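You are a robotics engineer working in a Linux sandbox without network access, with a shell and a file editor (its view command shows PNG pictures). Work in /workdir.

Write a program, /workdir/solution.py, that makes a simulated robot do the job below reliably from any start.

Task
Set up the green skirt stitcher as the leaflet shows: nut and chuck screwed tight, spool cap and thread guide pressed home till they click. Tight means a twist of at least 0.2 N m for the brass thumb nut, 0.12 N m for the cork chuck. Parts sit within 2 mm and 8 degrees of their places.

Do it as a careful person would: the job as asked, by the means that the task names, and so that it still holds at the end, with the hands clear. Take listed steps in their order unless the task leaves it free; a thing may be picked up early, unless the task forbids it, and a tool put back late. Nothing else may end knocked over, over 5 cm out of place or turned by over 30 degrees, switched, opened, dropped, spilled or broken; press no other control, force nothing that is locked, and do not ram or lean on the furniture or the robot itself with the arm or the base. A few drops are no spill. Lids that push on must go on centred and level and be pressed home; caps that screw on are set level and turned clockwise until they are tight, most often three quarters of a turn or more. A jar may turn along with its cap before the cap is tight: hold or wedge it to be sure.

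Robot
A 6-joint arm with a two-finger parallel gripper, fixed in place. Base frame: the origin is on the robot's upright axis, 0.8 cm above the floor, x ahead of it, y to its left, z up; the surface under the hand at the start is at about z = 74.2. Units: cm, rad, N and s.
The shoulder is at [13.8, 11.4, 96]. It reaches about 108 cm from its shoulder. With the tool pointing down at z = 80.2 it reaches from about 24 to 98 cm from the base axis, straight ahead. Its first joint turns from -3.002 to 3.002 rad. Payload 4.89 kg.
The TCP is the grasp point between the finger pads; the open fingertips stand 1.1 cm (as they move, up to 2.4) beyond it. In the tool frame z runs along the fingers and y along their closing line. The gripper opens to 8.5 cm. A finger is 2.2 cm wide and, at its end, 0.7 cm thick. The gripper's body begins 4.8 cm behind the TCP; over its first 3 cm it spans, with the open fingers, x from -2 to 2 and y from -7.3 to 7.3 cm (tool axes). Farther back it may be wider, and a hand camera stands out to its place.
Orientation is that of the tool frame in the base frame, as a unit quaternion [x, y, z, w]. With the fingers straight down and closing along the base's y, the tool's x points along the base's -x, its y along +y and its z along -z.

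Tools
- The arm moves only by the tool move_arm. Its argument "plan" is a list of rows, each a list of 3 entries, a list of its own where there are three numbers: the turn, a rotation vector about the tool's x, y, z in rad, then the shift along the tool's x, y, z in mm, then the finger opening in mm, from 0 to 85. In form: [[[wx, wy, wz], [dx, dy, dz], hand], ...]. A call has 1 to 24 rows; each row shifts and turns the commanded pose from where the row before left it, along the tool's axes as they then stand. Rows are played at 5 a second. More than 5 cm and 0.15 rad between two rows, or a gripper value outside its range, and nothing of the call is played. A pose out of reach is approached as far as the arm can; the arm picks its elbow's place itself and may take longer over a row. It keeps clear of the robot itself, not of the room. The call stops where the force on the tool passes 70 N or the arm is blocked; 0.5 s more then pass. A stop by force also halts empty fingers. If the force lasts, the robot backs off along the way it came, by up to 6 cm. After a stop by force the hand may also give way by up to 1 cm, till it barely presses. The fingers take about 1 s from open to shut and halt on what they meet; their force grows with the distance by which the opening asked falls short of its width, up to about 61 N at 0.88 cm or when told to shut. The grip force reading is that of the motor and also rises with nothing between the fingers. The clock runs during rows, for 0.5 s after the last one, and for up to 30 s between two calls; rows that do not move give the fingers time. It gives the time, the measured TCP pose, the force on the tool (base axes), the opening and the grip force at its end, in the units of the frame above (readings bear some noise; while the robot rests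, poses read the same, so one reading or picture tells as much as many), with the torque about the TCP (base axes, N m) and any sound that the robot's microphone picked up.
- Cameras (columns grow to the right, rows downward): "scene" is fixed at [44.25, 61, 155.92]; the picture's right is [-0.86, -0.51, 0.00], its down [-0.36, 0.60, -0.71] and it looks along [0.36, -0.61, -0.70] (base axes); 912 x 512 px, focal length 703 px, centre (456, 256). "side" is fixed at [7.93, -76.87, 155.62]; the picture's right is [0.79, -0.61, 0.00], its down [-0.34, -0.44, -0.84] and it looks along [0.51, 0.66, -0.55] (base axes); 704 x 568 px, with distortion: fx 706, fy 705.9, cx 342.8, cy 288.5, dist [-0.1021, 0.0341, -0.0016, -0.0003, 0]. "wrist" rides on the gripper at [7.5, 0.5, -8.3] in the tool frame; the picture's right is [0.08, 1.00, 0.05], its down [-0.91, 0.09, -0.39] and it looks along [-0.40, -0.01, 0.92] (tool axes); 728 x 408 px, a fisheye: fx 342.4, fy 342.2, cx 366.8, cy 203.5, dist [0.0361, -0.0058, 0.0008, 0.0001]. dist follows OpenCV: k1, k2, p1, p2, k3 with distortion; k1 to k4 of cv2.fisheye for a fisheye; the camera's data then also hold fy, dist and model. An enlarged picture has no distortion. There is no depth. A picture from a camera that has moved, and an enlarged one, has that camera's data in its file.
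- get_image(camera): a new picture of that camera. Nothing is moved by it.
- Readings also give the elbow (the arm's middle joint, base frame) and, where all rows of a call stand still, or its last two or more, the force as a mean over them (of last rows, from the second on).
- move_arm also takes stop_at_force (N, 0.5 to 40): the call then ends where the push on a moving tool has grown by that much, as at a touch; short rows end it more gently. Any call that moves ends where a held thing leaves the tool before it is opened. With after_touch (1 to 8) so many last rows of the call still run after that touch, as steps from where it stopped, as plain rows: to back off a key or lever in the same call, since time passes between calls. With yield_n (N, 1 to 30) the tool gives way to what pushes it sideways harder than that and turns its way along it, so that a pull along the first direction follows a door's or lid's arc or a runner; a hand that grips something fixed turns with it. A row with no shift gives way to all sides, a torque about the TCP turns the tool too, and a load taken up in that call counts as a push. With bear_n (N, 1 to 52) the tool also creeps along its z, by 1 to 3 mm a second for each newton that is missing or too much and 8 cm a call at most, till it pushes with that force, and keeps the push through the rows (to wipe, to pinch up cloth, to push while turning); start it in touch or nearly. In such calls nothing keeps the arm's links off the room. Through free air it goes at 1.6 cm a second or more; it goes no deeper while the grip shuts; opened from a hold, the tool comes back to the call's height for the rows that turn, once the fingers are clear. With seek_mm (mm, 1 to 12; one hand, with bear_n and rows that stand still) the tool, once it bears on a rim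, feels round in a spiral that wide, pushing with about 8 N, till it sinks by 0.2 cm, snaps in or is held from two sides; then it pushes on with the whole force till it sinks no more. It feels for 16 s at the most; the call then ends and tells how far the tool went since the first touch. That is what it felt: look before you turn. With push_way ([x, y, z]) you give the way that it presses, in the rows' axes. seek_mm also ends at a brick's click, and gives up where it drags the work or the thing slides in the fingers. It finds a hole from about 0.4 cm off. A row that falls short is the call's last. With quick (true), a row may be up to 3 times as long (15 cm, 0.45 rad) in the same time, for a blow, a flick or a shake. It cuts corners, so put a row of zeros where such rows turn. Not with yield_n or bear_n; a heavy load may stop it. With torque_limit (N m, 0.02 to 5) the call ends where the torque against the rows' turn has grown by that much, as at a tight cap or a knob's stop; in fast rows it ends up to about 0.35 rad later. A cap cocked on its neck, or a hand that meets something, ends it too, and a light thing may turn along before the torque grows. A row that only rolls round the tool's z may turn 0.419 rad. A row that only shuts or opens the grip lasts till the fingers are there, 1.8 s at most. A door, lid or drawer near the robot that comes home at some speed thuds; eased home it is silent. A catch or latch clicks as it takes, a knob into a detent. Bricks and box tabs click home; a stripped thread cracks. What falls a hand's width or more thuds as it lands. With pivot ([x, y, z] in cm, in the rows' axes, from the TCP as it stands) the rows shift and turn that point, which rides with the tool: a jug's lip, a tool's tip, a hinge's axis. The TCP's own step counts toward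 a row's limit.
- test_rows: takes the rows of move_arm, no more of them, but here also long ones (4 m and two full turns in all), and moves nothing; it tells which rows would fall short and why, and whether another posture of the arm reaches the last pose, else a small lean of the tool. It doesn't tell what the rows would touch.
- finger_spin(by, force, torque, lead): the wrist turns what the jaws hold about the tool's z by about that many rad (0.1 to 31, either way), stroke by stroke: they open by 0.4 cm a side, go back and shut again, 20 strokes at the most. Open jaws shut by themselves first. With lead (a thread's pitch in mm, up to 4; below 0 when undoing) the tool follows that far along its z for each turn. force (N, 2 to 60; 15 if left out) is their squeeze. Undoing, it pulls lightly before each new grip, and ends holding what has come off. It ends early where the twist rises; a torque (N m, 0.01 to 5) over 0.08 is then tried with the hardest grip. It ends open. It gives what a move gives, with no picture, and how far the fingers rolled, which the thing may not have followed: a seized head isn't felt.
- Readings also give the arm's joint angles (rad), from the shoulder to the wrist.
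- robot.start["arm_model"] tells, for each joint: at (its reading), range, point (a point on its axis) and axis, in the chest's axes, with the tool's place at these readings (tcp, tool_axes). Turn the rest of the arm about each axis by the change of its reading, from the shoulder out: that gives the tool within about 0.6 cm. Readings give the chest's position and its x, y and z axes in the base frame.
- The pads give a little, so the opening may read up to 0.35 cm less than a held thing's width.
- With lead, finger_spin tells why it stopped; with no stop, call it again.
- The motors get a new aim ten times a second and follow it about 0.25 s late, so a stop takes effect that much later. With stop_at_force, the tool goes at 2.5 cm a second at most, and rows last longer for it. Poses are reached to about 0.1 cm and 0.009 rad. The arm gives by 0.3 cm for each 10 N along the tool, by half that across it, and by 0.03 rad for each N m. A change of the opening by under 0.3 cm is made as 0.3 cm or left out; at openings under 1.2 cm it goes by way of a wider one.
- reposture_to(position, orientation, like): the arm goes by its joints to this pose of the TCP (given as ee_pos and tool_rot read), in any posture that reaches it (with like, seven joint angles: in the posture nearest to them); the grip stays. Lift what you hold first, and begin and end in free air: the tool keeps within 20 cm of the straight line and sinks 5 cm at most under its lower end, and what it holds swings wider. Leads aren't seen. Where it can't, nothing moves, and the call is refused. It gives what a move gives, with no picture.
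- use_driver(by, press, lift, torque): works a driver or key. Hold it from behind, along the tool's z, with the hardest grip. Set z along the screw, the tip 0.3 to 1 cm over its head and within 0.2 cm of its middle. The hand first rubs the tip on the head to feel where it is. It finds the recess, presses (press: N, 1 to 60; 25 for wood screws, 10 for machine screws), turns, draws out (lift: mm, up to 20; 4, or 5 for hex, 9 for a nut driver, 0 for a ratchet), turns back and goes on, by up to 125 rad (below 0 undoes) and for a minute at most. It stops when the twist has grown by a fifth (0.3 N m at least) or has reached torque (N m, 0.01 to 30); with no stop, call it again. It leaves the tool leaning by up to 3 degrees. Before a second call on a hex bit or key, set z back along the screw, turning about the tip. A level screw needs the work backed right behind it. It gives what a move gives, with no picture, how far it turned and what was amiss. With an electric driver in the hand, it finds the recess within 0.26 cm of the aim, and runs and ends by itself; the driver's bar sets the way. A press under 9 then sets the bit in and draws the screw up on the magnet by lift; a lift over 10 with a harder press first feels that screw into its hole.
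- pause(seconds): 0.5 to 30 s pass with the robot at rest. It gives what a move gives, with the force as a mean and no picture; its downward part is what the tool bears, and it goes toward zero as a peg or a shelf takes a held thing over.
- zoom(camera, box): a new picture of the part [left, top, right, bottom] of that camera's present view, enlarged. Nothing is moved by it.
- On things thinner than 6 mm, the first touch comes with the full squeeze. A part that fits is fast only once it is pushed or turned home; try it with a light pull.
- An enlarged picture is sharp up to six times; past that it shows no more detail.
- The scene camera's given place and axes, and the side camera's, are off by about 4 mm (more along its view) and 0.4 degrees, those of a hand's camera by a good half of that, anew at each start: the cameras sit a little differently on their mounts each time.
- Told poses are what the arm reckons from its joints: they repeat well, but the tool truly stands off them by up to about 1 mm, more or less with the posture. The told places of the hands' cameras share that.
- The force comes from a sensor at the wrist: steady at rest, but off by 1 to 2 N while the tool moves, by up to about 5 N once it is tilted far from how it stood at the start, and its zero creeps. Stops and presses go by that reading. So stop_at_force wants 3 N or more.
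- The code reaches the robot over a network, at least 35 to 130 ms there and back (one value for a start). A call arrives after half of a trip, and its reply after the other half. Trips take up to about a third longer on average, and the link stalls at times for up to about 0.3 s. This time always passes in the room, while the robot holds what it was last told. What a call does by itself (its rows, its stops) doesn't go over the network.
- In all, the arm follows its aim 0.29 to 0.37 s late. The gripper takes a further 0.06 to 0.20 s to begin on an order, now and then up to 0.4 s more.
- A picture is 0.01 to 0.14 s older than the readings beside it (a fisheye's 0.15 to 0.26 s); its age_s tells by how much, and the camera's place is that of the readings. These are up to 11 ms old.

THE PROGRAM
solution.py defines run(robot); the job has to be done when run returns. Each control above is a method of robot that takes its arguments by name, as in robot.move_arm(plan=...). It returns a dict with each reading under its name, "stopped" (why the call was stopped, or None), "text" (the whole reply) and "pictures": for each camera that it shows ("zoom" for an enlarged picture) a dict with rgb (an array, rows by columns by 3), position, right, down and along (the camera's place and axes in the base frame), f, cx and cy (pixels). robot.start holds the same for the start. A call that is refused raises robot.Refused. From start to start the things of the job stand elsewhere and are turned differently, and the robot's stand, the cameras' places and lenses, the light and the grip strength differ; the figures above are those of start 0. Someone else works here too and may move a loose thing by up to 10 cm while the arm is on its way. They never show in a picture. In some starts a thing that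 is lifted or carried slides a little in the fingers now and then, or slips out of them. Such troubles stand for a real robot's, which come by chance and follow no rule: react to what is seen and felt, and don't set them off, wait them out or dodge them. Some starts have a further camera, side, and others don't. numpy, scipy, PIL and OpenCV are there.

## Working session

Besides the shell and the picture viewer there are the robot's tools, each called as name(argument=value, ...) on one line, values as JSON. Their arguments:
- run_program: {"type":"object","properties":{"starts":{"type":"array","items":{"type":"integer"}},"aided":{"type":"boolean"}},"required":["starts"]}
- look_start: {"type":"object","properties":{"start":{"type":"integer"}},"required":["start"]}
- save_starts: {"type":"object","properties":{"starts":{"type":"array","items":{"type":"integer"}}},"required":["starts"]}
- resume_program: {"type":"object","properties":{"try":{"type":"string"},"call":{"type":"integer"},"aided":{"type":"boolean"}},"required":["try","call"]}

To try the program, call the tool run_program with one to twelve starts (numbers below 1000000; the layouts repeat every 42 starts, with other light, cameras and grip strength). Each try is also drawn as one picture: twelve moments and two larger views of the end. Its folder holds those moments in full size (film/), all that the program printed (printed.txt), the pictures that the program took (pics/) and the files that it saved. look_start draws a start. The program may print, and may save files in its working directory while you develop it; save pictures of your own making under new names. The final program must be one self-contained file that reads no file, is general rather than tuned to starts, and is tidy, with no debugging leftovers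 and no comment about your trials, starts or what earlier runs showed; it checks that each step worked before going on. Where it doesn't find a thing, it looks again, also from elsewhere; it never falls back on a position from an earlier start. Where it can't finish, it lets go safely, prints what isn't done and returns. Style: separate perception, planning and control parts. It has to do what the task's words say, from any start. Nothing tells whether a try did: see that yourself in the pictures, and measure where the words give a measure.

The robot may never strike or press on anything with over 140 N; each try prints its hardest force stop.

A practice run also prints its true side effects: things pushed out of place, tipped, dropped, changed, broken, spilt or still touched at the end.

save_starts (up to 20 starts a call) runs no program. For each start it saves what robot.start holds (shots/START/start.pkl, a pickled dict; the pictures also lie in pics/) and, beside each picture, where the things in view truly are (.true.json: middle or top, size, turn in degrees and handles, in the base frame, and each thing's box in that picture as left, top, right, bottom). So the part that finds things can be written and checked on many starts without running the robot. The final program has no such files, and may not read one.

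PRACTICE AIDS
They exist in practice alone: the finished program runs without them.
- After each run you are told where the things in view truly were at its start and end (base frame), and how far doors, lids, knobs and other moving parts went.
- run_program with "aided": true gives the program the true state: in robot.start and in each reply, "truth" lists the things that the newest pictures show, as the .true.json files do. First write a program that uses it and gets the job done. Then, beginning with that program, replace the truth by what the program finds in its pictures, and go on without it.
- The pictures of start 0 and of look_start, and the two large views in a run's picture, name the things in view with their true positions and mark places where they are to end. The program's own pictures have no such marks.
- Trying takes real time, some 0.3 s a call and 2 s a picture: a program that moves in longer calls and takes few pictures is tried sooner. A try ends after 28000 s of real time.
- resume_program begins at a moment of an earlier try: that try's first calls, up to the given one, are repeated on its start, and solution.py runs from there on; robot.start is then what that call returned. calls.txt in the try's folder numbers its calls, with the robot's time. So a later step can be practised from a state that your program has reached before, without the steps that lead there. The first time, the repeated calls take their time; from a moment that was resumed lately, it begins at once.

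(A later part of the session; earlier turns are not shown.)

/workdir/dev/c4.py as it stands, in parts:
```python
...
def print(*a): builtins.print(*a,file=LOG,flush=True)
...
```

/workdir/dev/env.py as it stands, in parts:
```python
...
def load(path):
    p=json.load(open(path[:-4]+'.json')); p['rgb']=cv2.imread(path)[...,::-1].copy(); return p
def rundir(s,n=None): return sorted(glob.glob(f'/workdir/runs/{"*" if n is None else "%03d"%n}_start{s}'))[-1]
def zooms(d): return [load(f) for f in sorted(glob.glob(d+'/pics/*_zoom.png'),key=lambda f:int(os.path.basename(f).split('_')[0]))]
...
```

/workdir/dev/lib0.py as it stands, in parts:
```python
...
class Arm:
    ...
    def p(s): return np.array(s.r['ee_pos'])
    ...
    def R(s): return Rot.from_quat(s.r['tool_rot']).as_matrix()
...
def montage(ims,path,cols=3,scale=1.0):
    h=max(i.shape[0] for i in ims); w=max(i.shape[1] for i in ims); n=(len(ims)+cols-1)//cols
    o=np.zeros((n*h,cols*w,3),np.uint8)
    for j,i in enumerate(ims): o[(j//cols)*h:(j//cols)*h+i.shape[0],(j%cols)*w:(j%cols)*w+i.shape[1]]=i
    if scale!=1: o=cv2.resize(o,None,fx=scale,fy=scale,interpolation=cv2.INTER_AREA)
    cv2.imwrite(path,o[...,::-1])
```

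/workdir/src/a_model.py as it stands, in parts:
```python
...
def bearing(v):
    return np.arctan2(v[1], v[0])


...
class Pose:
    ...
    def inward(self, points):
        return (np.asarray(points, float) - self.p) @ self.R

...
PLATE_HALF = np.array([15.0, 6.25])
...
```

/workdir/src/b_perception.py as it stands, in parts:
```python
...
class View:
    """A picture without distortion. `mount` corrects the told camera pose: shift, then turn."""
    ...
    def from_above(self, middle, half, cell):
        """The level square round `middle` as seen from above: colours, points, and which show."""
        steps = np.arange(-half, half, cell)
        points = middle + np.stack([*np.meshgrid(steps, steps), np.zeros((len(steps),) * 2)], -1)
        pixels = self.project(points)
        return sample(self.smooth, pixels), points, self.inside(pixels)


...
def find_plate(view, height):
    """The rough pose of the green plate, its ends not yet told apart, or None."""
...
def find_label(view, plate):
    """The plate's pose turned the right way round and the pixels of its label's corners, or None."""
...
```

```bash
cd /workdir && cat src/c_planning.py src/d_control.py dev/c4.py dev/env.py dev/lib0.py
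```

```text
# ======================================================================================
# Planning
# ======================================================================================

def tool_axes(heading, lean=0.0):
    """Fingers down with the camera behind `heading`, then pointed ahead by `lean`."""
    return turn(UP * heading) @ turn([0.0, -lean, 0.0]) @ np.diag([-1.0, 1.0, -1.0])


def tip_reach(opening):
    """How far the fingertips stand beyond the TCP; they swing on 5.7 cm links."""
    return 2.4 - 5.715 + np.sqrt(5.715 ** 2 - (opening / 2 - 0.6) ** 2)


class Kinematics:
    """The arm in its elbow-up posture, with link lengths taken from the robot's own model."""
    STRAIGHTEST_ELBOW = 0.16

    def __init__(self, start):
        model = start["arm_model"]
        moving = [0, 1, 3, 4, 5, 6]
        points, axes = np.array(model["point"])[moving], np.array(model["axis"])[moving]
        self.limits = np.array(model["range"])[moving] + [0.05, -0.05]
        self.limits[2, 0] = self.STRAIGHTEST_ELBOW
        self.root = points[0] + start["chest position"]
        self.upper = np.linalg.norm(np.cross(points[2] - points[1], axes[1]))
        self.fore = np.linalg.norm(np.cross(points[3] - points[2], axes[1]))
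        self.aside = (points[4] - points[0]) @ axes[1]
        self.wrist = (points[4] - points[5]) @ axes[4]
        self.hand = (model["tcp"] - points[4]) @ axes[5]

    def heading(self, point):
        """The first joint's angle with the wrist over this point."""
        out = point - self.root
        return bearing(out) - np.arcsin(min(self.aside / max(span(out), 1e-6), 1.0))

    def joints(self, pose):
        """The joint angles that reach a tool pose, or None."""
        wrist = pose.p - self.hand * pose.axis
        first = self.heading(wrist)
        ahead, aside = level(first), level(first + np.pi / 2)
        link = unit(np.cross(pose.axis, aside))
        out = wrist - self.wrist * link - self.root
        x, z = out @ ahead, out[2]
        cosine = (x * x + z * z - self.upper ** 2 - self.fore ** 2) / (2 * self.upper * self.fore)
        if abs(cosine) > 1:
            return None
        elbow = np.arccos(cosine)
        shoulder = np.arctan2(x, z) - np.arctan2(self.fore * np.sin(elbow), self.upper + self.fore * cosine)
        pitch = np.arctan2(-link[2], link @ ahead)
        roll = np.arctan2(np.cross(pose.R[:, 0], link) @ pose.axis, -link @ pose.R[:, 0])
        angles = np.array([first, shoulder, elbow, shoulder + elbow - pitch, np.arccos(pose.axis @ aside), roll])
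        return angles if np.all((angles >= self.limits[:, 0]) & (angles <= self.limits[:, 1])) else None

    def chain(self, angles):
        """The tool pose at these joint angles, and the arm's corners from the elbow outward."""
        first, shoulder, elbow, bend, swivel, roll = angles
        ahead, aside = level(first), level(first + np.pi / 2)
        pitch = shoulder + elbow - bend
        link = ahead * np.cos(pitch) - UP * np.sin(pitch)
        axis = aside * np.cos(swivel) + np.cross(aside, link) * np.sin(swivel)
        corners = self.root + np.cumsum([
            self.upper * (ahead * np.sin(shoulder) + UP * np.cos(shoulder)),
            self.fore * (ahead * np.sin(shoulder + elbow) + UP * np.cos(shoulder + elbow)),
            self.aside * aside, self.wrist * link], 0)
        x = -link * np.cos(roll) - np.cross(axis, link) * np.sin(roll)
        return Pose(corners[-1] + self.hand * axis, np.column_stack([x, np.cross(axis, x), axis])), corners


# ======================================================================================
# Control
# ======================================================================================

class Arm:
    """Moves the tool, keeps the latest readings and takes the hand camera's pictures."""
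    MOST_ROWS = 24

    def __init__(self, robot):
        self.robot = robot
        self.reading = robot.start
        self.opening = min(self.width, 8.5)
        self.settled = True
        self.mount = np.zeros(6)
        self.lens = robot.start["pictures"]["wrist"]
        self.camera = self.pose.inverse() @ View(self.lens).told

    @property
    def pose(self):
        return Pose(np.array(self.reading["ee_pos"], float), Rotation.from_quat(self.reading["tool_rot"]).as_matrix())

    @property
    def width(self):
        return self.reading["gripper_width"]

    def call(self, control, **arguments):
        self.reading = getattr(self.robot, control)(**arguments)
        self.settled = control == "pause"
        return self.reading

    def play(self, rows, **options):
        """Plays (turn, shift) rows; tells whether all of them ran."""
        plan = [[list(map(float, spin)), [10 * float(d) for d in shift], 10 * float(self.opening)]
                for spin, shift in rows]
        for first in range(0, len(plan), self.MOST_ROWS):
            if self.call("move_arm", plan=plan[first:first + self.MOST_ROWS], **options)["stopped"]:
                return False
        return True

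    def follow(self, poses, step=4.0, **options):
        """Goes through the poses in straight lines, at most `step` cm a row."""
        rows, here = [], self.pose
        for pose in poses:
            change = here.inverse() @ pose
            spin = turn_vector(change.R)
            count = int(max(np.linalg.norm(change.p) / step, np.linalg.norm(spin) / 0.145)) + 1
            rows += [(spin / count, change.p @ turn(spin * i / count) / count) for i in range(count)]
            here = pose
        return self.play(rows, **options)

    def slide(self, shift, step=2.0, **options):
        """Shifts the tool without turning it."""
        return self.follow([self.pose.shifted(shift)], step, **options)

    def set_opening(self, opening):
        self.opening = float(np.clip(opening, 0.0, 8.5))
        self.play([(np.zeros(3), np.zeros(3))] * 2)

    def settle(self):
        if not self.settled:
            self.call("pause", seconds=0.7)

    def look(self, points):
        """An enlarged hand-camera picture that holds these points."""
        self.settle()
        lens, local = self.lens, nudged(self.pose @ self.camera, self.mount).inward(points)
        matrix = np.array([[lens["f"], 0, lens["cx"]], [0, lens.get("fy", lens["f"]), lens["cy"]], [0, 0, 1]])
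        flat = local[:, :2] / np.maximum(local[:, 2:], 1.0)
        middle, half = (flat.max(0) + flat.min(0)) / 2, max(np.ptp(flat, axis=0).max() / 2, 0.18)
        corners = np.c_[middle + half * np.array([[-1, -1], [1, -1], [-1, 1], [1, 1]]), np.ones(4)][None]
        model = cv2.fisheye if lens.get("model") == "fisheye" else cv2
        distortion = np.array(lens.get("dist", np.zeros(4)), float)
        pixels = model.projectPoints(corners, np.zeros(3), np.zeros(3), matrix, distortion)[0].reshape(4, 2)
        size = np.array(lens["rgb"].shape[1::-1])
        low, high = np.sort(pixels, 0)[1:3]
        low = np.clip(low, 0, size - 40)
        box = np.r_[low, np.clip(high, low + 40, size)]
        return View(self.robot.zoom(camera="wrist", box=[int(b) for b in box])["pictures"]["zoom"], self.mount)

    def look_at(self, point, radius):
        across = (self.pose @ self.camera).R[:, :2].T * radius
        return self.look(np.r_[point + across, point - across])

import pickle,builtins
LOG=open('log.txt','w')
def print(*a): builtins.print(*a,file=LOG,flush=True)
def run(robot):
    arm=Arm(robot); kin=Kinematics(robot.start)
    print(kin.joints(arm.pose), robot.start['joint angles'], vars(kin))
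    def go(pose):
        a,b=kin.joints(arm.pose),kin.joints(pose)
        if a is None: arm.follow([pose]); return
        n=int(np.abs(b-a).max()/0.4)+1
        arm.follow([kin.chain(a+(b-a)*(i+1)/n)[0] for i in range(n)])
        print('go',(arm.pose.p-pose.p).round(2),(np.delete(arm.reading['joint angles'],2)-b).round(3),arm.reading['stopped'])
    plate=find_plate(View(robot.start['pictures']['scene']),76.4)
    h=kin.heading(plate.p); views=[]; corners=[]
    rim=np.array([[sx*17,sy*8,0] for sx in(-1,1) for sy in(-1,1)])
    P=plate.p+UP*22
    for y in (0,1.6,-1.6):
        go(Pose(P,tool_axes(h+y))); v=arm.look(plate.outward(rim))
        if y==0: plate=find_plate(v,76.4)
        plate2,c=find_label(v,plate); views.append(v); corners.append(c)
    st=Stitcher.from_labels(views,corners,plate2); print(st.values.round(3))
    st,m=st.refined(views,(8,5,3,2)); print(st.values.round(3),m.round(2))
    arm.opening=2.0
    go(Pose(st.point(BARE_PLATE)+UP*13,tool_axes(st.values[3]+np.pi/2)))
    arm.slide(-UP*8.5); ok=arm.slide(-UP*3.6,0.16,stop_at_force=4)
    touched=arm.pose.p[2]-tip_reach(arm.width); print('touch',ok,touched)
    arm.slide(UP*11); arm.opening=8.5
    st,m=st.refined(views,(3,2),touched); print(st.values.round(3),m.round(2)); arm.mount=st.mount
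    for name in POSTS:
        H=Stitcher.POST_SHAPES[name].height
        for y in ((0,) if name!='stud' else (0,2.0,-2.0)):
            go(Pose(st.on_post(name,12),tool_axes(h+y))); views.append(arm.look_at(st.on_post(name,H/2),6))
    st,m=st.refined(views,(10,6,3,2),touched); print(st.values.round(3),m.round(2)); arm.mount=st.mount
    def vantage(T,dist,slant0):
        for slant in np.arange(slant0,1.2,0.05):
            hd=kin.heading(T); R=tool_axes(hd,slant-0.25); eye=T+dist*(UP*np.cos(slant)-level(hd)*np.sin(slant))
            p=Pose(eye-R@arm.camera.p,R); q=kin.joints(p)
            if q is not None and q[2]>0.5: return p
    for u,v in [(-34,-15),(-34,13),(-11,13),(-11,-15),(11,-15),(11,13),(34,13),(34,-15)]:
        T=st.pose.outward([u,v,-1.6]); go(vantage(T,46,0.25)); print([t for t in arm.reading.get('truth',[]) if t['name'] in ('leaflet','parts board')]); arm.look_at(T,21)
    go(vantage(st.pose.outward([10,25,0]),46,.6)); print([t for t in robot.get_image(camera='wrist')['truth'] if t['name'] in ('leaflet','parts board')])
    # close looks at the true places
    for t in sorted(robot.start['truth'][:12],key=lambda t:t['centre'][1]):
        T=np.array(t['centre']); go(vantage(T,24,0.0)); arm.look_at(T,9)
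    pickle.dump(dict(values=st.values,touched=touched,truth=robot.start['truth']),open('log.pkl','wb'))
    print(st.values.round(3),st.table,' '*1500)
import glob, json, pickle, sys, os
import numpy as np
np.set_printoptions(suppress=True,linewidth=200)
for f in sorted(glob.glob('/workdir/src/[a-e]_*.py')): exec(compile(open(f).read(),f,'exec'))
from lib0 import montage
def load(path):
    p=json.load(open(path[:-4]+'.json')); p['rgb']=cv2.imread(path)[...,::-1].copy(); return p
def rundir(s,n=None): return sorted(glob.glob(f'/workdir/runs/{"*" if n is None else "%03d"%n}_start{s}'))[-1]
def zooms(d): return [load(f) for f in sorted(glob.glob(d+'/pics/*_zoom.png'),key=lambda f:int(os.path.basename(f).split('_')[0]))]
def dots(im,px,col=(0,255,0),r=6):
    for p in px:
        if np.abs(p).max()<5000: cv2.circle(im,(int(p[0]*8),int(p[1]*8)),r,col,-1,cv2.LINE_AA,3)
    return im
import numpy as np, cv2, pickle, json, glob
from scipy.spatial.transform import Rotation as Rot
class Cam:
    def __init__(s,p):
        s.rgb=p['rgb']; s.pos=np.array(p['position'],float)
        R=np.array([p['right'],p['down'],p['along']],float).T
        u,_,vt=np.linalg.svd(R); s.R=u@vt
        s.fx=p['f']; s.fy=p.get('fy',p['f']); s.cx=p['cx']; s.cy=p['cy']
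        s.model=p.get('model'); s.dist=np.array(p.get('dist',[0]*5),float)
    def project(s,P):
        Q=(np.asarray(P,float)-s.pos)@s.R
        z=np.maximum(Q[...,2],1e-3); x=Q[...,0]/z; y=Q[...,1]/z
        if s.model=='fisheye':
            r=np.maximum(np.hypot(x,y),1e-9); t=np.arctan(r); k=s.dist; t2=t*t
            g=t*(1+t2*(k[0]+t2*(k[1]+t2*(k[2]+t2*k[3]))))/r; x=x*g;y=y*g
        elif s.model=='radial':
            k1,k2,p1,p2,k3=s.dist; r2=x*x+y*y; g=1+r2*(k1+r2*(k2+r2*k3))
            x,y=x*g+2*p1*x*y+p2*(r2+2*x*x), y*g+p1*(r2+2*y*y)+2*p2*x*y
        return np.stack([s.fx*x+s.cx,s.fy*y+s.cy],-1)
def topview(c,x0,x1,y0,y1,z,res):
    X,Y=np.meshgrid(np.arange(x1,x0,-res),np.arange(y1,y0,-res),indexing='ij')
    uv=c.project(np.stack([X,Y,np.full_like(X,z)],-1)).astype(np.float32)
    return cv2.remap(c.rgb,uv[...,0],uv[...,1],cv2.INTER_LINEAR),X,Y
def find_base(c,z=76.4):
    im,X,Y=topview(c,-20,130,-90,130,z,0.25)
    f=cv2.GaussianBlur(im,(0,0),1).astype(float)+1
    m=((f[...,1]>1.25*f[...,0])&(f[...,1]>0.93*f[...,2])&(f[...,2]>f[...,0])).astype(np.uint8)
    m=cv2.morphologyEx(m,cv2.MORPH_OPEN,np.ones((3,3)))
    n,l,st,_=cv2.connectedComponentsWithStats(m)
    out=[]
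    for i in range(1,n):
        if st[i,4]/16<100: continue
        P=np.stack([X[l==i],Y[l==i]],-1).astype(np.float32)
        (cx,cy),(w,h),a=cv2.minAreaRect(P); a=np.radians(a)
        if w<h: w,h,a=h,w,a+np.pi/2
        u=np.array([np.cos(a),np.sin(a)])
        if cx*u[1]-cy*u[0]>0: u=-u
        out.append((abs(w-31)+abs(h-14),np.array([cx,cy]),u,w,h))
    return sorted(out,key=lambda o:o[0])
def truth(s):
    th={}
    for f in glob.glob(f'/workdir/shots/{s}/pics/*.true.json'):
        for t in json.load(open(f))['things']: th[(t['name'],tuple(t['centre']))]=t
    return list(th.values())
def toolR(yaw,lean=0):
    return Rot.from_euler('z',yaw).as_matrix()@Rot.from_euler('y',-lean).as_matrix()@np.diag([-1.,1,-1])
class Arm:
    def __init__(s,robot): s.robot=robot; s.r=robot.start; s.hand=85
    @property
    def p(s): return np.array(s.r['ee_pos'])
    @property
    def R(s): return Rot.from_quat(s.r['tool_rot']).as_matrix()
    def go(s,p,R=None,hand=None,step=4.,**kw):
        if hand is not None: s.hand=hand
        R0=s.R;p0=s.p; R=R0 if R is None else R
        w=Rot.from_matrix(R0.T@R).as_rotvec(); d=np.array(p)-p0
        n=int(max(1,np.ceil(np.linalg.norm(d)/step),np.ceil(np.linalg.norm(w)/0.14)))
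        rows=[]
        for i in range(n):
            Ri=R0@Rot.from_rotvec(w*i/n).as_matrix()
            rows.append([(w/n).tolist(),(Ri.T@d/n*10).tolist(),s.hand])
        for i in range(0,n,24): s.r=s.robot.move_arm(plan=rows[i:i+24],**kw)
        return s.r
def montage(ims,path,cols=3,scale=1.0):
    h=max(i.shape[0] for i in ims); w=max(i.shape[1] for i in ims); n=(len(ims)+cols-1)//cols
    o=np.zeros((n*h,cols*w,3),np.uint8)
    for j,i in enumerate(ims): o[(j//cols)*h:(j//cols)*h+i.shape[0],(j%cols)*w:(j%cols)*w+i.shape[1]]=i
    if scale!=1: o=cv2.resize(o,None,fx=scale,fy=scale,interpolation=cv2.INTER_AREA)
    cv2.imwrite(path,o[...,::-1])
```

```bash
cd /workdir && for s in 5 10 12 13 15 17 19; do echo == $s; grep -v '^go' runs/007_start$s/log.txt | cut -c1-260 | grep -v '^\[{' | grep -v '^\[\]' | tail -n +2; done; grep '^\[{' runs/007_start5/log.txt | tail -2; ls runs/007_start8/pics; cat runs/007_start8/printed.txt | tail -5
```

```text
== 5
       [-1.60806,  1.90477],
       [ 0.16   ,  2.81234],
       [-1.10192,  4.71475],
       [-2.91706,  2.91706],
       [-3.00433,  3.00433]]), 'root': array([ 6.02,  0.  , 96.  ]), 'upper': np.float64(42.49583155533844), 'fore': np.float64(39.195469354218794), 'aside': np.float64(13.400911), 'wrist': np.float64(10.007261999999999), 'hand': np.float64(24.210409000000002)
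[ 7.4942e+01  3.2559e+01  7.6293e+01 -1.4470e+00  9.3900e-01 -2.2600e-01
 -4.1000e-02 -1.9000e-02  0.0000e+00 -3.0000e-03 -1.0000e-03]
[ 7.4924e+01  3.2542e+01  7.6359e+01 -1.4480e+00  9.3400e-01 -1.5000e-01
 -2.4000e-02 -2.4000e-02 -0.0000e+00 -5.0000e-03 -2.0000e-03] [0.72 0.71 0.67]
touch False 75.61401543590934
[ 7.4921e+01  3.2513e+01  7.5614e+01 -1.4480e+00  9.5700e-01 -1.4400e-01
 -1.8700e-01 -9.6000e-02  0.0000e+00 -5.0000e-03 -2.0000e-03] [0.72 0.71 0.66]
[ 7.4916e+01  3.2500e+01  7.5614e+01 -1.4480e+00  9.5600e-01 -1.5200e-01
 -2.2300e-01 -8.8000e-02 -1.0000e-03 -5.0000e-03 -2.0000e-03] [0.71 0.71 0.64 0.22 0.33 0.41 0.4  0.18 0.2 ]
[ 7.4916e+01  3.2500e+01  7.5614e+01 -1.4480e+00  9.5600e-01 -1.5200e-01
 -2.2300e-01 -8.8000e-02 -1.0000e-03 -5.0000e-03 -2.0000e-03] 74.08496057184631                                                                                                                                                                                     
== 10
       [-1.60806,  1.90477],
       [ 0.16   ,  2.81234],
       [-1.10192,  4.71475],
       [-2.91706,  2.91706],
       [-3.00433,  3.00433]]), 'root': array([ 6.  ,  0.  , 95.99]), 'upper': np.float64(42.49355141314804), 'fore': np.float64(39.19263718485022), 'aside': np.float64(13.397978), 'wrist': np.float64(10.003784999999999), 'hand': np.float64(24.202284000000002)}
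[ 7.3966e+01  3.3638e+01  7.6608e+01 -1.4280e+00  9.4300e-01  2.7300e-01
 -4.4000e-02 -6.9000e-02  1.0000e-03  2.0000e-03  0.0000e+00]
[ 7.3960e+01  3.3633e+01  7.6681e+01 -1.4280e+00  9.3900e-01  3.5600e-01
 -4.5000e-02 -5.7000e-02 -0.0000e+00  0.0000e+00 -1.0000e-03] [0.7  0.73 0.65]
touch False 76.40264741532059
[ 7.3959e+01  3.3635e+01  7.6403e+01 -1.4280e+00  9.4700e-01  3.5800e-01
 -1.0800e-01 -5.5000e-02 -0.0000e+00  0.0000e+00 -1.0000e-03] [0.7  0.73 0.65]
[ 7.3961e+01  3.3653e+01  7.6403e+01 -1.4270e+00  9.4000e-01  4.1800e-01
 -1.6100e-01  1.7400e-01 -1.0000e-03 -1.0000e-03 -3.0000e-03] [0.68 0.72 0.63 0.2  0.28 0.33 0.44 0.17 0.17]
[ 7.3961e+01  3.3653e+01  7.6403e+01 -1.4270e+00  9.4000e-01  4.1800e-01
 -1.6100e-01  1.7400e-01 -1.0000e-03 -1.0000e-03 -3.0000e-03] 74.89911464387411                                                                                                                                                                                     
== 12
       [-1.60806,  1.90477],
       [ 0.16   ,  2.81234],
       [-1.10192,  4.71475],
       [-2.91706,  2.91706],
       [-3.00433,  3.00433]]), 'root': array([ 5.990e+00, -2.000e-02,  9.601e+01]), 'upper': np.float64(42.4964444884126), 'fore': np.float64(39.20307405331532), 'aside': np.float64(13.397538), 'wrist': np.float64(10.004097999999999), 'hand': np.float64(24.206
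[ 6.4677e+01  4.2145e+01  7.7307e+01 -1.3320e+00  9.3200e-01  1.7300e-01
 -4.5000e-02 -1.3300e-01  1.0000e-03  2.0000e-03  0.0000e+00]
[ 6.4670e+01  4.2137e+01  7.7352e+01 -1.3320e+00  9.2900e-01  2.9100e-01
  1.6000e-02 -9.0000e-02  3.0000e-03 -1.0000e-03 -2.0000e-03] [0.78 0.78 0.7 ]
touch False 77.23696305733282
[ 6.4667e+01  4.2139e+01  7.7237e+01 -1.3320e+00  9.3200e-01  2.9400e-01
 -1.1000e-02 -9.9000e-02  3.0000e-03 -1.0000e-03 -2.0000e-03] [0.78 0.78 0.7 ]
[ 6.4652e+01  4.2122e+01  7.7237e+01 -1.3320e+00  9.3400e-01  2.7200e-01
 -2.6000e-02 -1.7500e-01  2.0000e-03 -1.0000e-03 -2.0000e-03] [0.75 0.72 0.68 0.2  0.38 0.38 0.41 0.2  0.19]
[ 6.4652e+01  4.2122e+01  7.7237e+01 -1.3320e+00  9.3400e-01  2.7200e-01
 -2.6000e-02 -1.7500e-01  2.0000e-03 -1.0000e-03 -2.0000e-03] 75.74280463644196                                                                                                                                                                                     
== 13
       [-1.60806,  1.90477],
       [ 0.16   ,  2.81234],
       [-1.10192,  4.71475],
       [-2.91706,  2.91706],
       [-3.00433,  3.00433]]), 'root': array([ 6.,  0., 96.]), 'upper': np.float64(42.50234360187052), 'fore': np.float64(39.20333687969793), 'aside': np.float64(13.397323), 'wrist': np.float64(10.003093), 'hand': np.float64(24.210915)}
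[ 5.6227e+01  6.2524e+01  7.6571e+01 -2.1200e-01  9.9200e-01  2.5600e-01
  9.0000e-03  3.1000e-02 -0.0000e+00  2.0000e-03  1.0000e-03]
[ 5.6237e+01  6.2520e+01  7.6430e+01 -2.1200e-01  9.9200e-01  3.2900e-01
 -2.6000e-02  1.0700e-01  0.0000e+00  0.0000e+00 -1.0000e-03] [0.76 0.75 0.72]
touch False 76.32264741532057
[ 5.6236e+01  6.2521e+01  7.6323e+01 -2.1200e-01  9.9600e-01  3.3400e-01
 -4.9000e-02  9.1000e-02  0.0000e+00  0.0000e+00 -1.0000e-03] [0.76 0.75 0.72]
[ 5.6238e+01  6.2519e+01  7.6323e+01 -2.0900e-01  9.9100e-01  3.2200e-01
 -7.1000e-02  2.2700e-01  1.0000e-03  1.0000e-03 -3.0000e-03] [0.76 0.75 0.72 0.28 0.37 0.38 0.41 0.31 0.13]
[ 5.6238e+01  6.2519e+01  7.6323e+01 -2.0900e-01  9.9100e-01  3.2200e-01
 -7.1000e-02  2.2700e-01  1.0000e-03  1.0000e-03 -3.0000e-03] 74.73717036122143                                                                                                                                                                                     
== 15
       [-1.60806,  1.90477],
       [ 0.16   ,  2.81234],
       [-1.10192,  4.71475],
       [-2.91706,  2.91706],
       [-3.00433,  3.00433]]), 'root': array([ 5.99,  0.  , 96.01]), 'upper': np.float64(42.49933416061523), 'fore': np.float64(39.19995980941268), 'aside': np.float64(13.399197000000001), 'wrist': np.float64(9.994373000000001), 'hand': np.float64(24.206952999
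[ 7.2032e+01  1.1890e+01  7.5720e+01 -1.7680e+00  1.0490e+00  1.7000e-02
  5.4000e-02  8.2000e-02 -1.0000e-03 -0.0000e+00 -0.0000e+00]
[ 7.2023e+01  1.1885e+01  7.5543e+01 -1.7670e+00  1.0510e+00  1.4800e-01
  8.4000e-02  1.9200e-01  1.0000e-03 -3.0000e-03 -2.0000e-03] [0.76 0.77 0.74]
touch False 75.83582462105262
[ 7.2020e+01  1.1878e+01  7.5836e+01 -1.7670e+00  1.0410e+00  1.4800e-01
  1.4700e-01  2.0900e-01  1.0000e-03 -3.0000e-03 -2.0000e-03] [0.75 0.77 0.74]
[ 7.2003e+01  1.1889e+01  7.5836e+01 -1.7660e+00  1.0490e+00  1.1700e-01
  1.7600e-01 -6.3000e-02  1.0000e-03 -2.0000e-03 -4.0000e-03] [0.74 0.72 0.71 0.21 0.3  0.33 0.36 0.15 0.15]
[ 7.2003e+01  1.1889e+01  7.5836e+01 -1.7660e+00  1.0490e+00  1.1700e-01
  1.7600e-01 -6.3000e-02  1.0000e-03 -2.0000e-03 -4.0000e-03] 74.15678345168384                                                                                                                                                                                     
== 17
       [-1.60806,  1.90477],
       [ 0.16   ,  2.81234],
       [-1.10192,  4.71475],
       [-2.91706,  2.91706],
       [-3.00433,  3.00433]]), 'root': array([5.99e+00, 2.00e-02, 9.60e+01]), 'upper': np.float64(42.50280657033256), 'fore': np.float64(39.19798323178508), 'aside': np.float64(13.400186000000001), 'wrist': np.float64(9.987324000000001), 'hand': np.float64(24.
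[ 7.2208e+01  2.3841e+01  7.6207e+01 -1.5020e+00  9.3200e-01  9.7000e-02
 -4.1000e-02 -7.4000e-02  1.0000e-03  1.0000e-03  0.0000e+00]
[ 7.2203e+01  2.3846e+01  7.5878e+01 -1.5020e+00  9.3200e-01  1.4800e-01
 -6.7000e-02  1.7700e-01  5.0000e-03 -0.0000e+00 -1.0000e-03] [0.73 0.77 0.69]
touch False 75.87508771997324
[ 7.2203e+01  2.3846e+01  7.5875e+01 -1.5020e+00  9.3200e-01  1.4800e-01
 -6.9000e-02  1.7700e-01  5.0000e-03 -0.0000e+00 -1.0000e-03] [0.73 0.77 0.69]
[ 7.2204e+01  2.3836e+01  7.5875e+01 -1.5060e+00  9.2500e-01  1.9100e-01
 -1.5100e-01  4.1900e-01  4.0000e-03 -3.0000e-03  3.0000e-03] [0.73 0.78 0.69 0.21 0.4  0.3  0.39 0.21 0.2 ]
[ 7.2204e+01  2.3836e+01  7.5875e+01 -1.5060e+00  9.2500e-01  1.9100e-01
 -1.5100e-01  4.1900e-01  4.0000e-03 -3.0000e-03  3.0000e-03] 74.39575148633736                                                                                                                                                                                     
== 19
       [-1.60806,  1.90477],
       [ 0.16   ,  2.81234],
       [-1.10192,  4.71475],
       [-2.91706,  2.91706],
       [-3.00433,  3.00433]]), 'root': array([ 5.98,  0.  , 96.01]), 'upper': np.float64(42.500944405664114), 'fore': np.float64(39.20707978141185), 'aside': np.float64(13.402174999999998), 'wrist': np.float64(9.993874000000003), 'hand': np.float64(24.202773)}
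[ 6.8265e+01  1.9010e+01  7.5163e+01 -1.6980e+00  9.9800e-01 -7.2000e-02
  3.0000e-02  3.2000e-02 -0.0000e+00 -1.0000e-03 -0.0000e+00]
[ 6.8272e+01  1.8994e+01  7.5170e+01 -1.6980e+00  1.0050e+00  2.0000e-03
  7.0000e-02 -2.3300e-01 -1.0000e-03 -3.0000e-03 -2.0000e-03] [0.77 0.75 0.74]
touch False 75.85545396544602
[ 6.8251e+01  1.9000e+01  7.5855e+01 -1.6980e+00  9.8500e-01 -1.0000e-03
  2.1600e-01 -2.0400e-01 -1.0000e-03 -4.0000e-03 -2.0000e-03] [0.77 0.75 0.74]
[ 6.8261e+01  1.9009e+01  7.5855e+01 -1.7050e+00  9.7800e-01  1.1400e-01
  1.9600e-01  1.0000e-03 -1.0000e-03 -8.0000e-03  4.0000e-03] [0.72 0.73 0.69 0.2  0.32 0.36 0.37 0.17 0.21]
[ 6.8261e+01  1.9009e+01  7.5855e+01 -1.7050e+00  9.7800e-01  1.1400e-01
  1.9600e-01  1.0000e-03 -1.0000e-03 -8.0000e-03  4.0000e-03] 74.2905414398973                                                                                                                                                                                      
[{'name': 'parts board', 'centre': [80.7, 5.1, 75.3], 'size': [11.9, 21.0, 2.4], 'yaw': -96.0, 'tilt': 0, 'foot_top_z': [74.1, 76.5]}, {'name': 'leaflet', 'centre': [106.4, -16.1, 88.2], 'size': [44.8, 20.6, 28.3], 'yaw': -83.0, 'tilt': 0, 'foot_top_z': [74.1, 102.4]}]
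[{'name': 'leaflet', 'centre': [108.0, 36.5, 88.2], 'size': [44.8, 20.6, 28.3], 'yaw': -83.0, 'tilt': 0, 'foot_top_z': [74.1, 102.4]}, {'name': 'parts board', 'centre': [80.7, 5.1, 75.3], 'size': [11.9, 21.0, 2.4], 'yaw': -96.0, 'tilt': 0, 'foot_top_z': [74.1, 76.5]}]
000_scene.json
000_scene.png
000_side.json
000_side.png
000_wrist.json
000_wrist.png
003_zoom.json
003_zoom.png
  File "solution.py", line 534, in run
    plate2,c=find_label(v,plate); views.append(v); corners.append(c)
    ^^^^^^^^
TypeError: cannot unpack non-iterable NoneType object
```

View /workdir/start0/pics/000_scene.png

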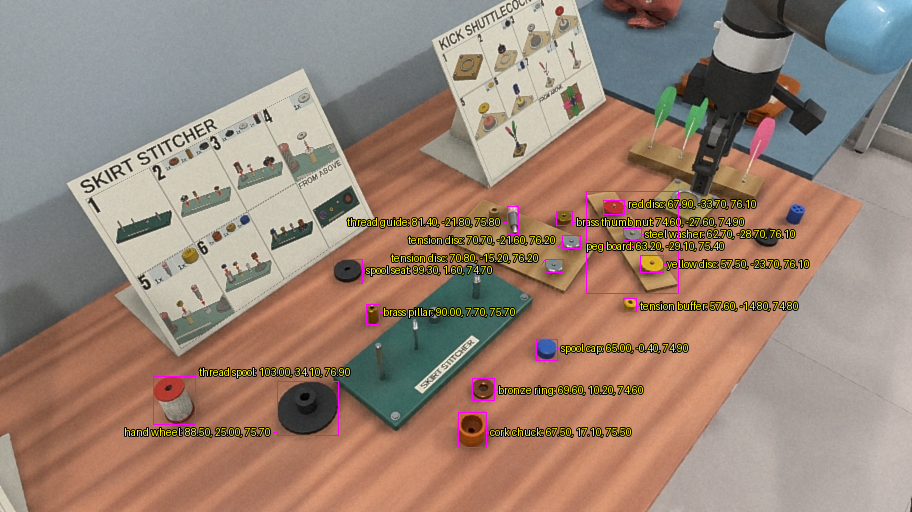

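View /workdir/runs/007_start8/pics/003_zoom.png

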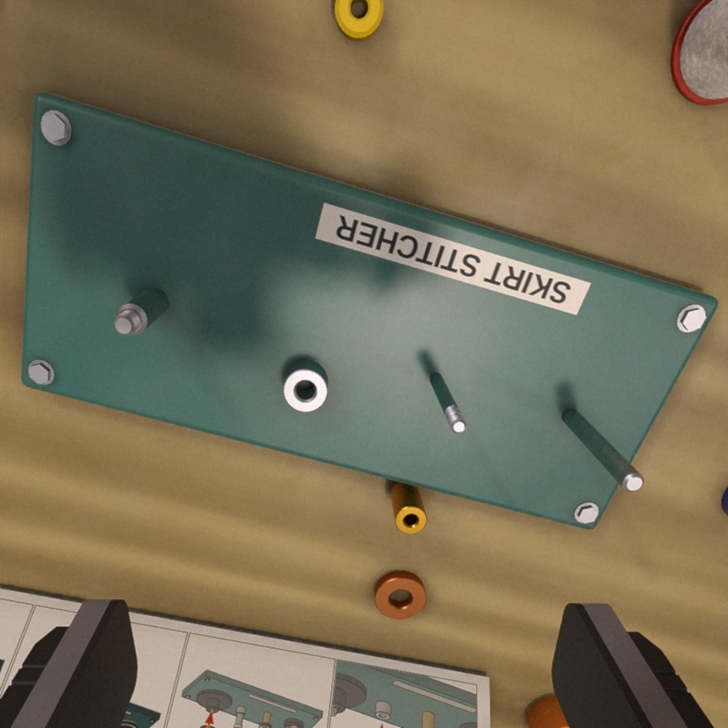

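```bash
cd /workdir && python -c "
import sys; sys.path.insert(0,'dev')
from env import *
for s in (5,13):
    z=zooms(rundir(s,7)); montage([p['rgb'] for p in z[9:17]],f'v/survey{s}.png',4,0.6)
    montage([p['rgb'] for p in z[17:29]],f'v/close{s}.png',4,0.55)
"; python - <<'E'
import pickle
d=pickle.load(open('/workdir/runs/007_start5/log.pkl','rb'))
for t in d['truth']: print(t)
E
```

```text
{'name': 'spool seat', 'centre': [61.4, 31.6, 74.6], 'size': [4.2, 4.2, 1.0], 'yaw': 25.0, 'tilt': 0, 'foot_top_z': [74.1, 75.0]}
{'name': 'thread spool', 'centre': [60.8, 58.9, 76.7], 'size': [3.6, 3.6, 5.3], 'yaw': 95.0, 'tilt': 0, 'foot_top_z': [74.1, 79.3]}
{'name': 'brass pillar', 'centre': [93.6, 21.4, 75.5], 'size': [1.5, 1.5, 2.9], 'yaw': -21.0, 'tilt': 0, 'foot_top_z': [74.1, 76.9]}
{'name': 'tension disc', 'centre': [73.9, 8.9, 76.0], 'size': [2.7, 2.7, 0.4], 'yaw': 101.0, 'tilt': 0, 'foot_top_z': [75.8, 76.2]}
{'name': 'tension disc', 'centre': [73.3, 2.8, 76.0], 'size': [2.7, 2.7, 0.4], 'yaw': -90.0, 'tilt': 0, 'foot_top_z': [75.8, 76.2]}
{'name': 'tension buffer', 'centre': [92.0, 34.6, 74.7], 'size': [1.7, 1.7, 1.1], 'yaw': -7.0, 'tilt': 0, 'foot_top_z': [74.1, 75.2]}
{'name': 'bronze ring', 'centre': [89.8, 40.1, 74.5], 'size': [2.9, 2.9, 0.8], 'yaw': 139.0, 'tilt': 0, 'foot_top_z': [74.1, 74.8]}
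{'name': 'hand wheel', 'centre': [81.8, 64.8, 75.5], 'size': [7.6, 7.6, 2.9], 'yaw': -79.0, 'tilt': 0, 'foot_top_z': [74.1, 76.9]}
{'name': 'spool cap', 'centre': [68.8, 55.4, 74.8], 'size': [2.7, 2.7, 1.4], 'yaw': -176.0, 'tilt': 0, 'foot_top_z': [74.1, 75.5]}
{'name': 'brass thumb nut', 'centre': [80.6, 42.3, 75.1], 'size': [2.6, 2.6, 1.4], 'yaw': -65.0, 'tilt': 42, 'foot_top_z': [73.4, 76.8]}
{'name': 'thread guide', 'centre': [66.9, -2.6, 74.8], 'size': [1.7, 1.7, 5.5], 'yaw': 176.0, 'tilt': 87, 'foot_top_z': [73.6, 76.1]}
{'name': 'cork chuck', 'centre': [88.8, 50.4, 75.4], 'size': [3.4, 3.4, 2.6], 'yaw': 9.0, 'tilt': 0, 'foot_top_z': [74.1, 76.7]}
```

```bash
cd /workdir && cat > /tmp/t.py <<'E'
import sys; sys.path.insert(0,'dev')
from env import *
d=rundir(8,7)
sc=View(load(d+'/pics/000_scene.png')); p=find_plate(sc,76.4); print(p.p,bearing(p.R[:,0]))
v=View(zooms(d)[0]); p2=find_plate(v,76.4); print(p2.p,bearing(p2.R[:,0]))
print(find_label(v,p) is None, find_label(v,p2) is None)
colours, points, seen = v.from_above(p2.p, 20.0, 0.05)
on_plate = seen & np.all(np.abs(p2.inward(points)[..., :2]) < PLATE_HALF + [-2.5, 1.0], -1)
light = colours.min(-1); dark, bright = np.percentile(light[on_plate], [30, 98.5]); print(dark,bright)
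ims=[colours.astype(np.uint8)]+[np.dstack([(on_plate & (light > dark + sh * (bright - dark))).astype(np.uint8)*255]*3) for sh in (.45,.6,.75)]
montage(ims,'v/t.png',2,0.6)
E
python /tmp/t.py
```

```text
[72.99810791 36.79987335 76.4       ] 1.6352231661850112
[72.2287674  37.28523636 76.4       ] 1.6273397724335104
True True
70.7544189453125 196.70011413574218
```

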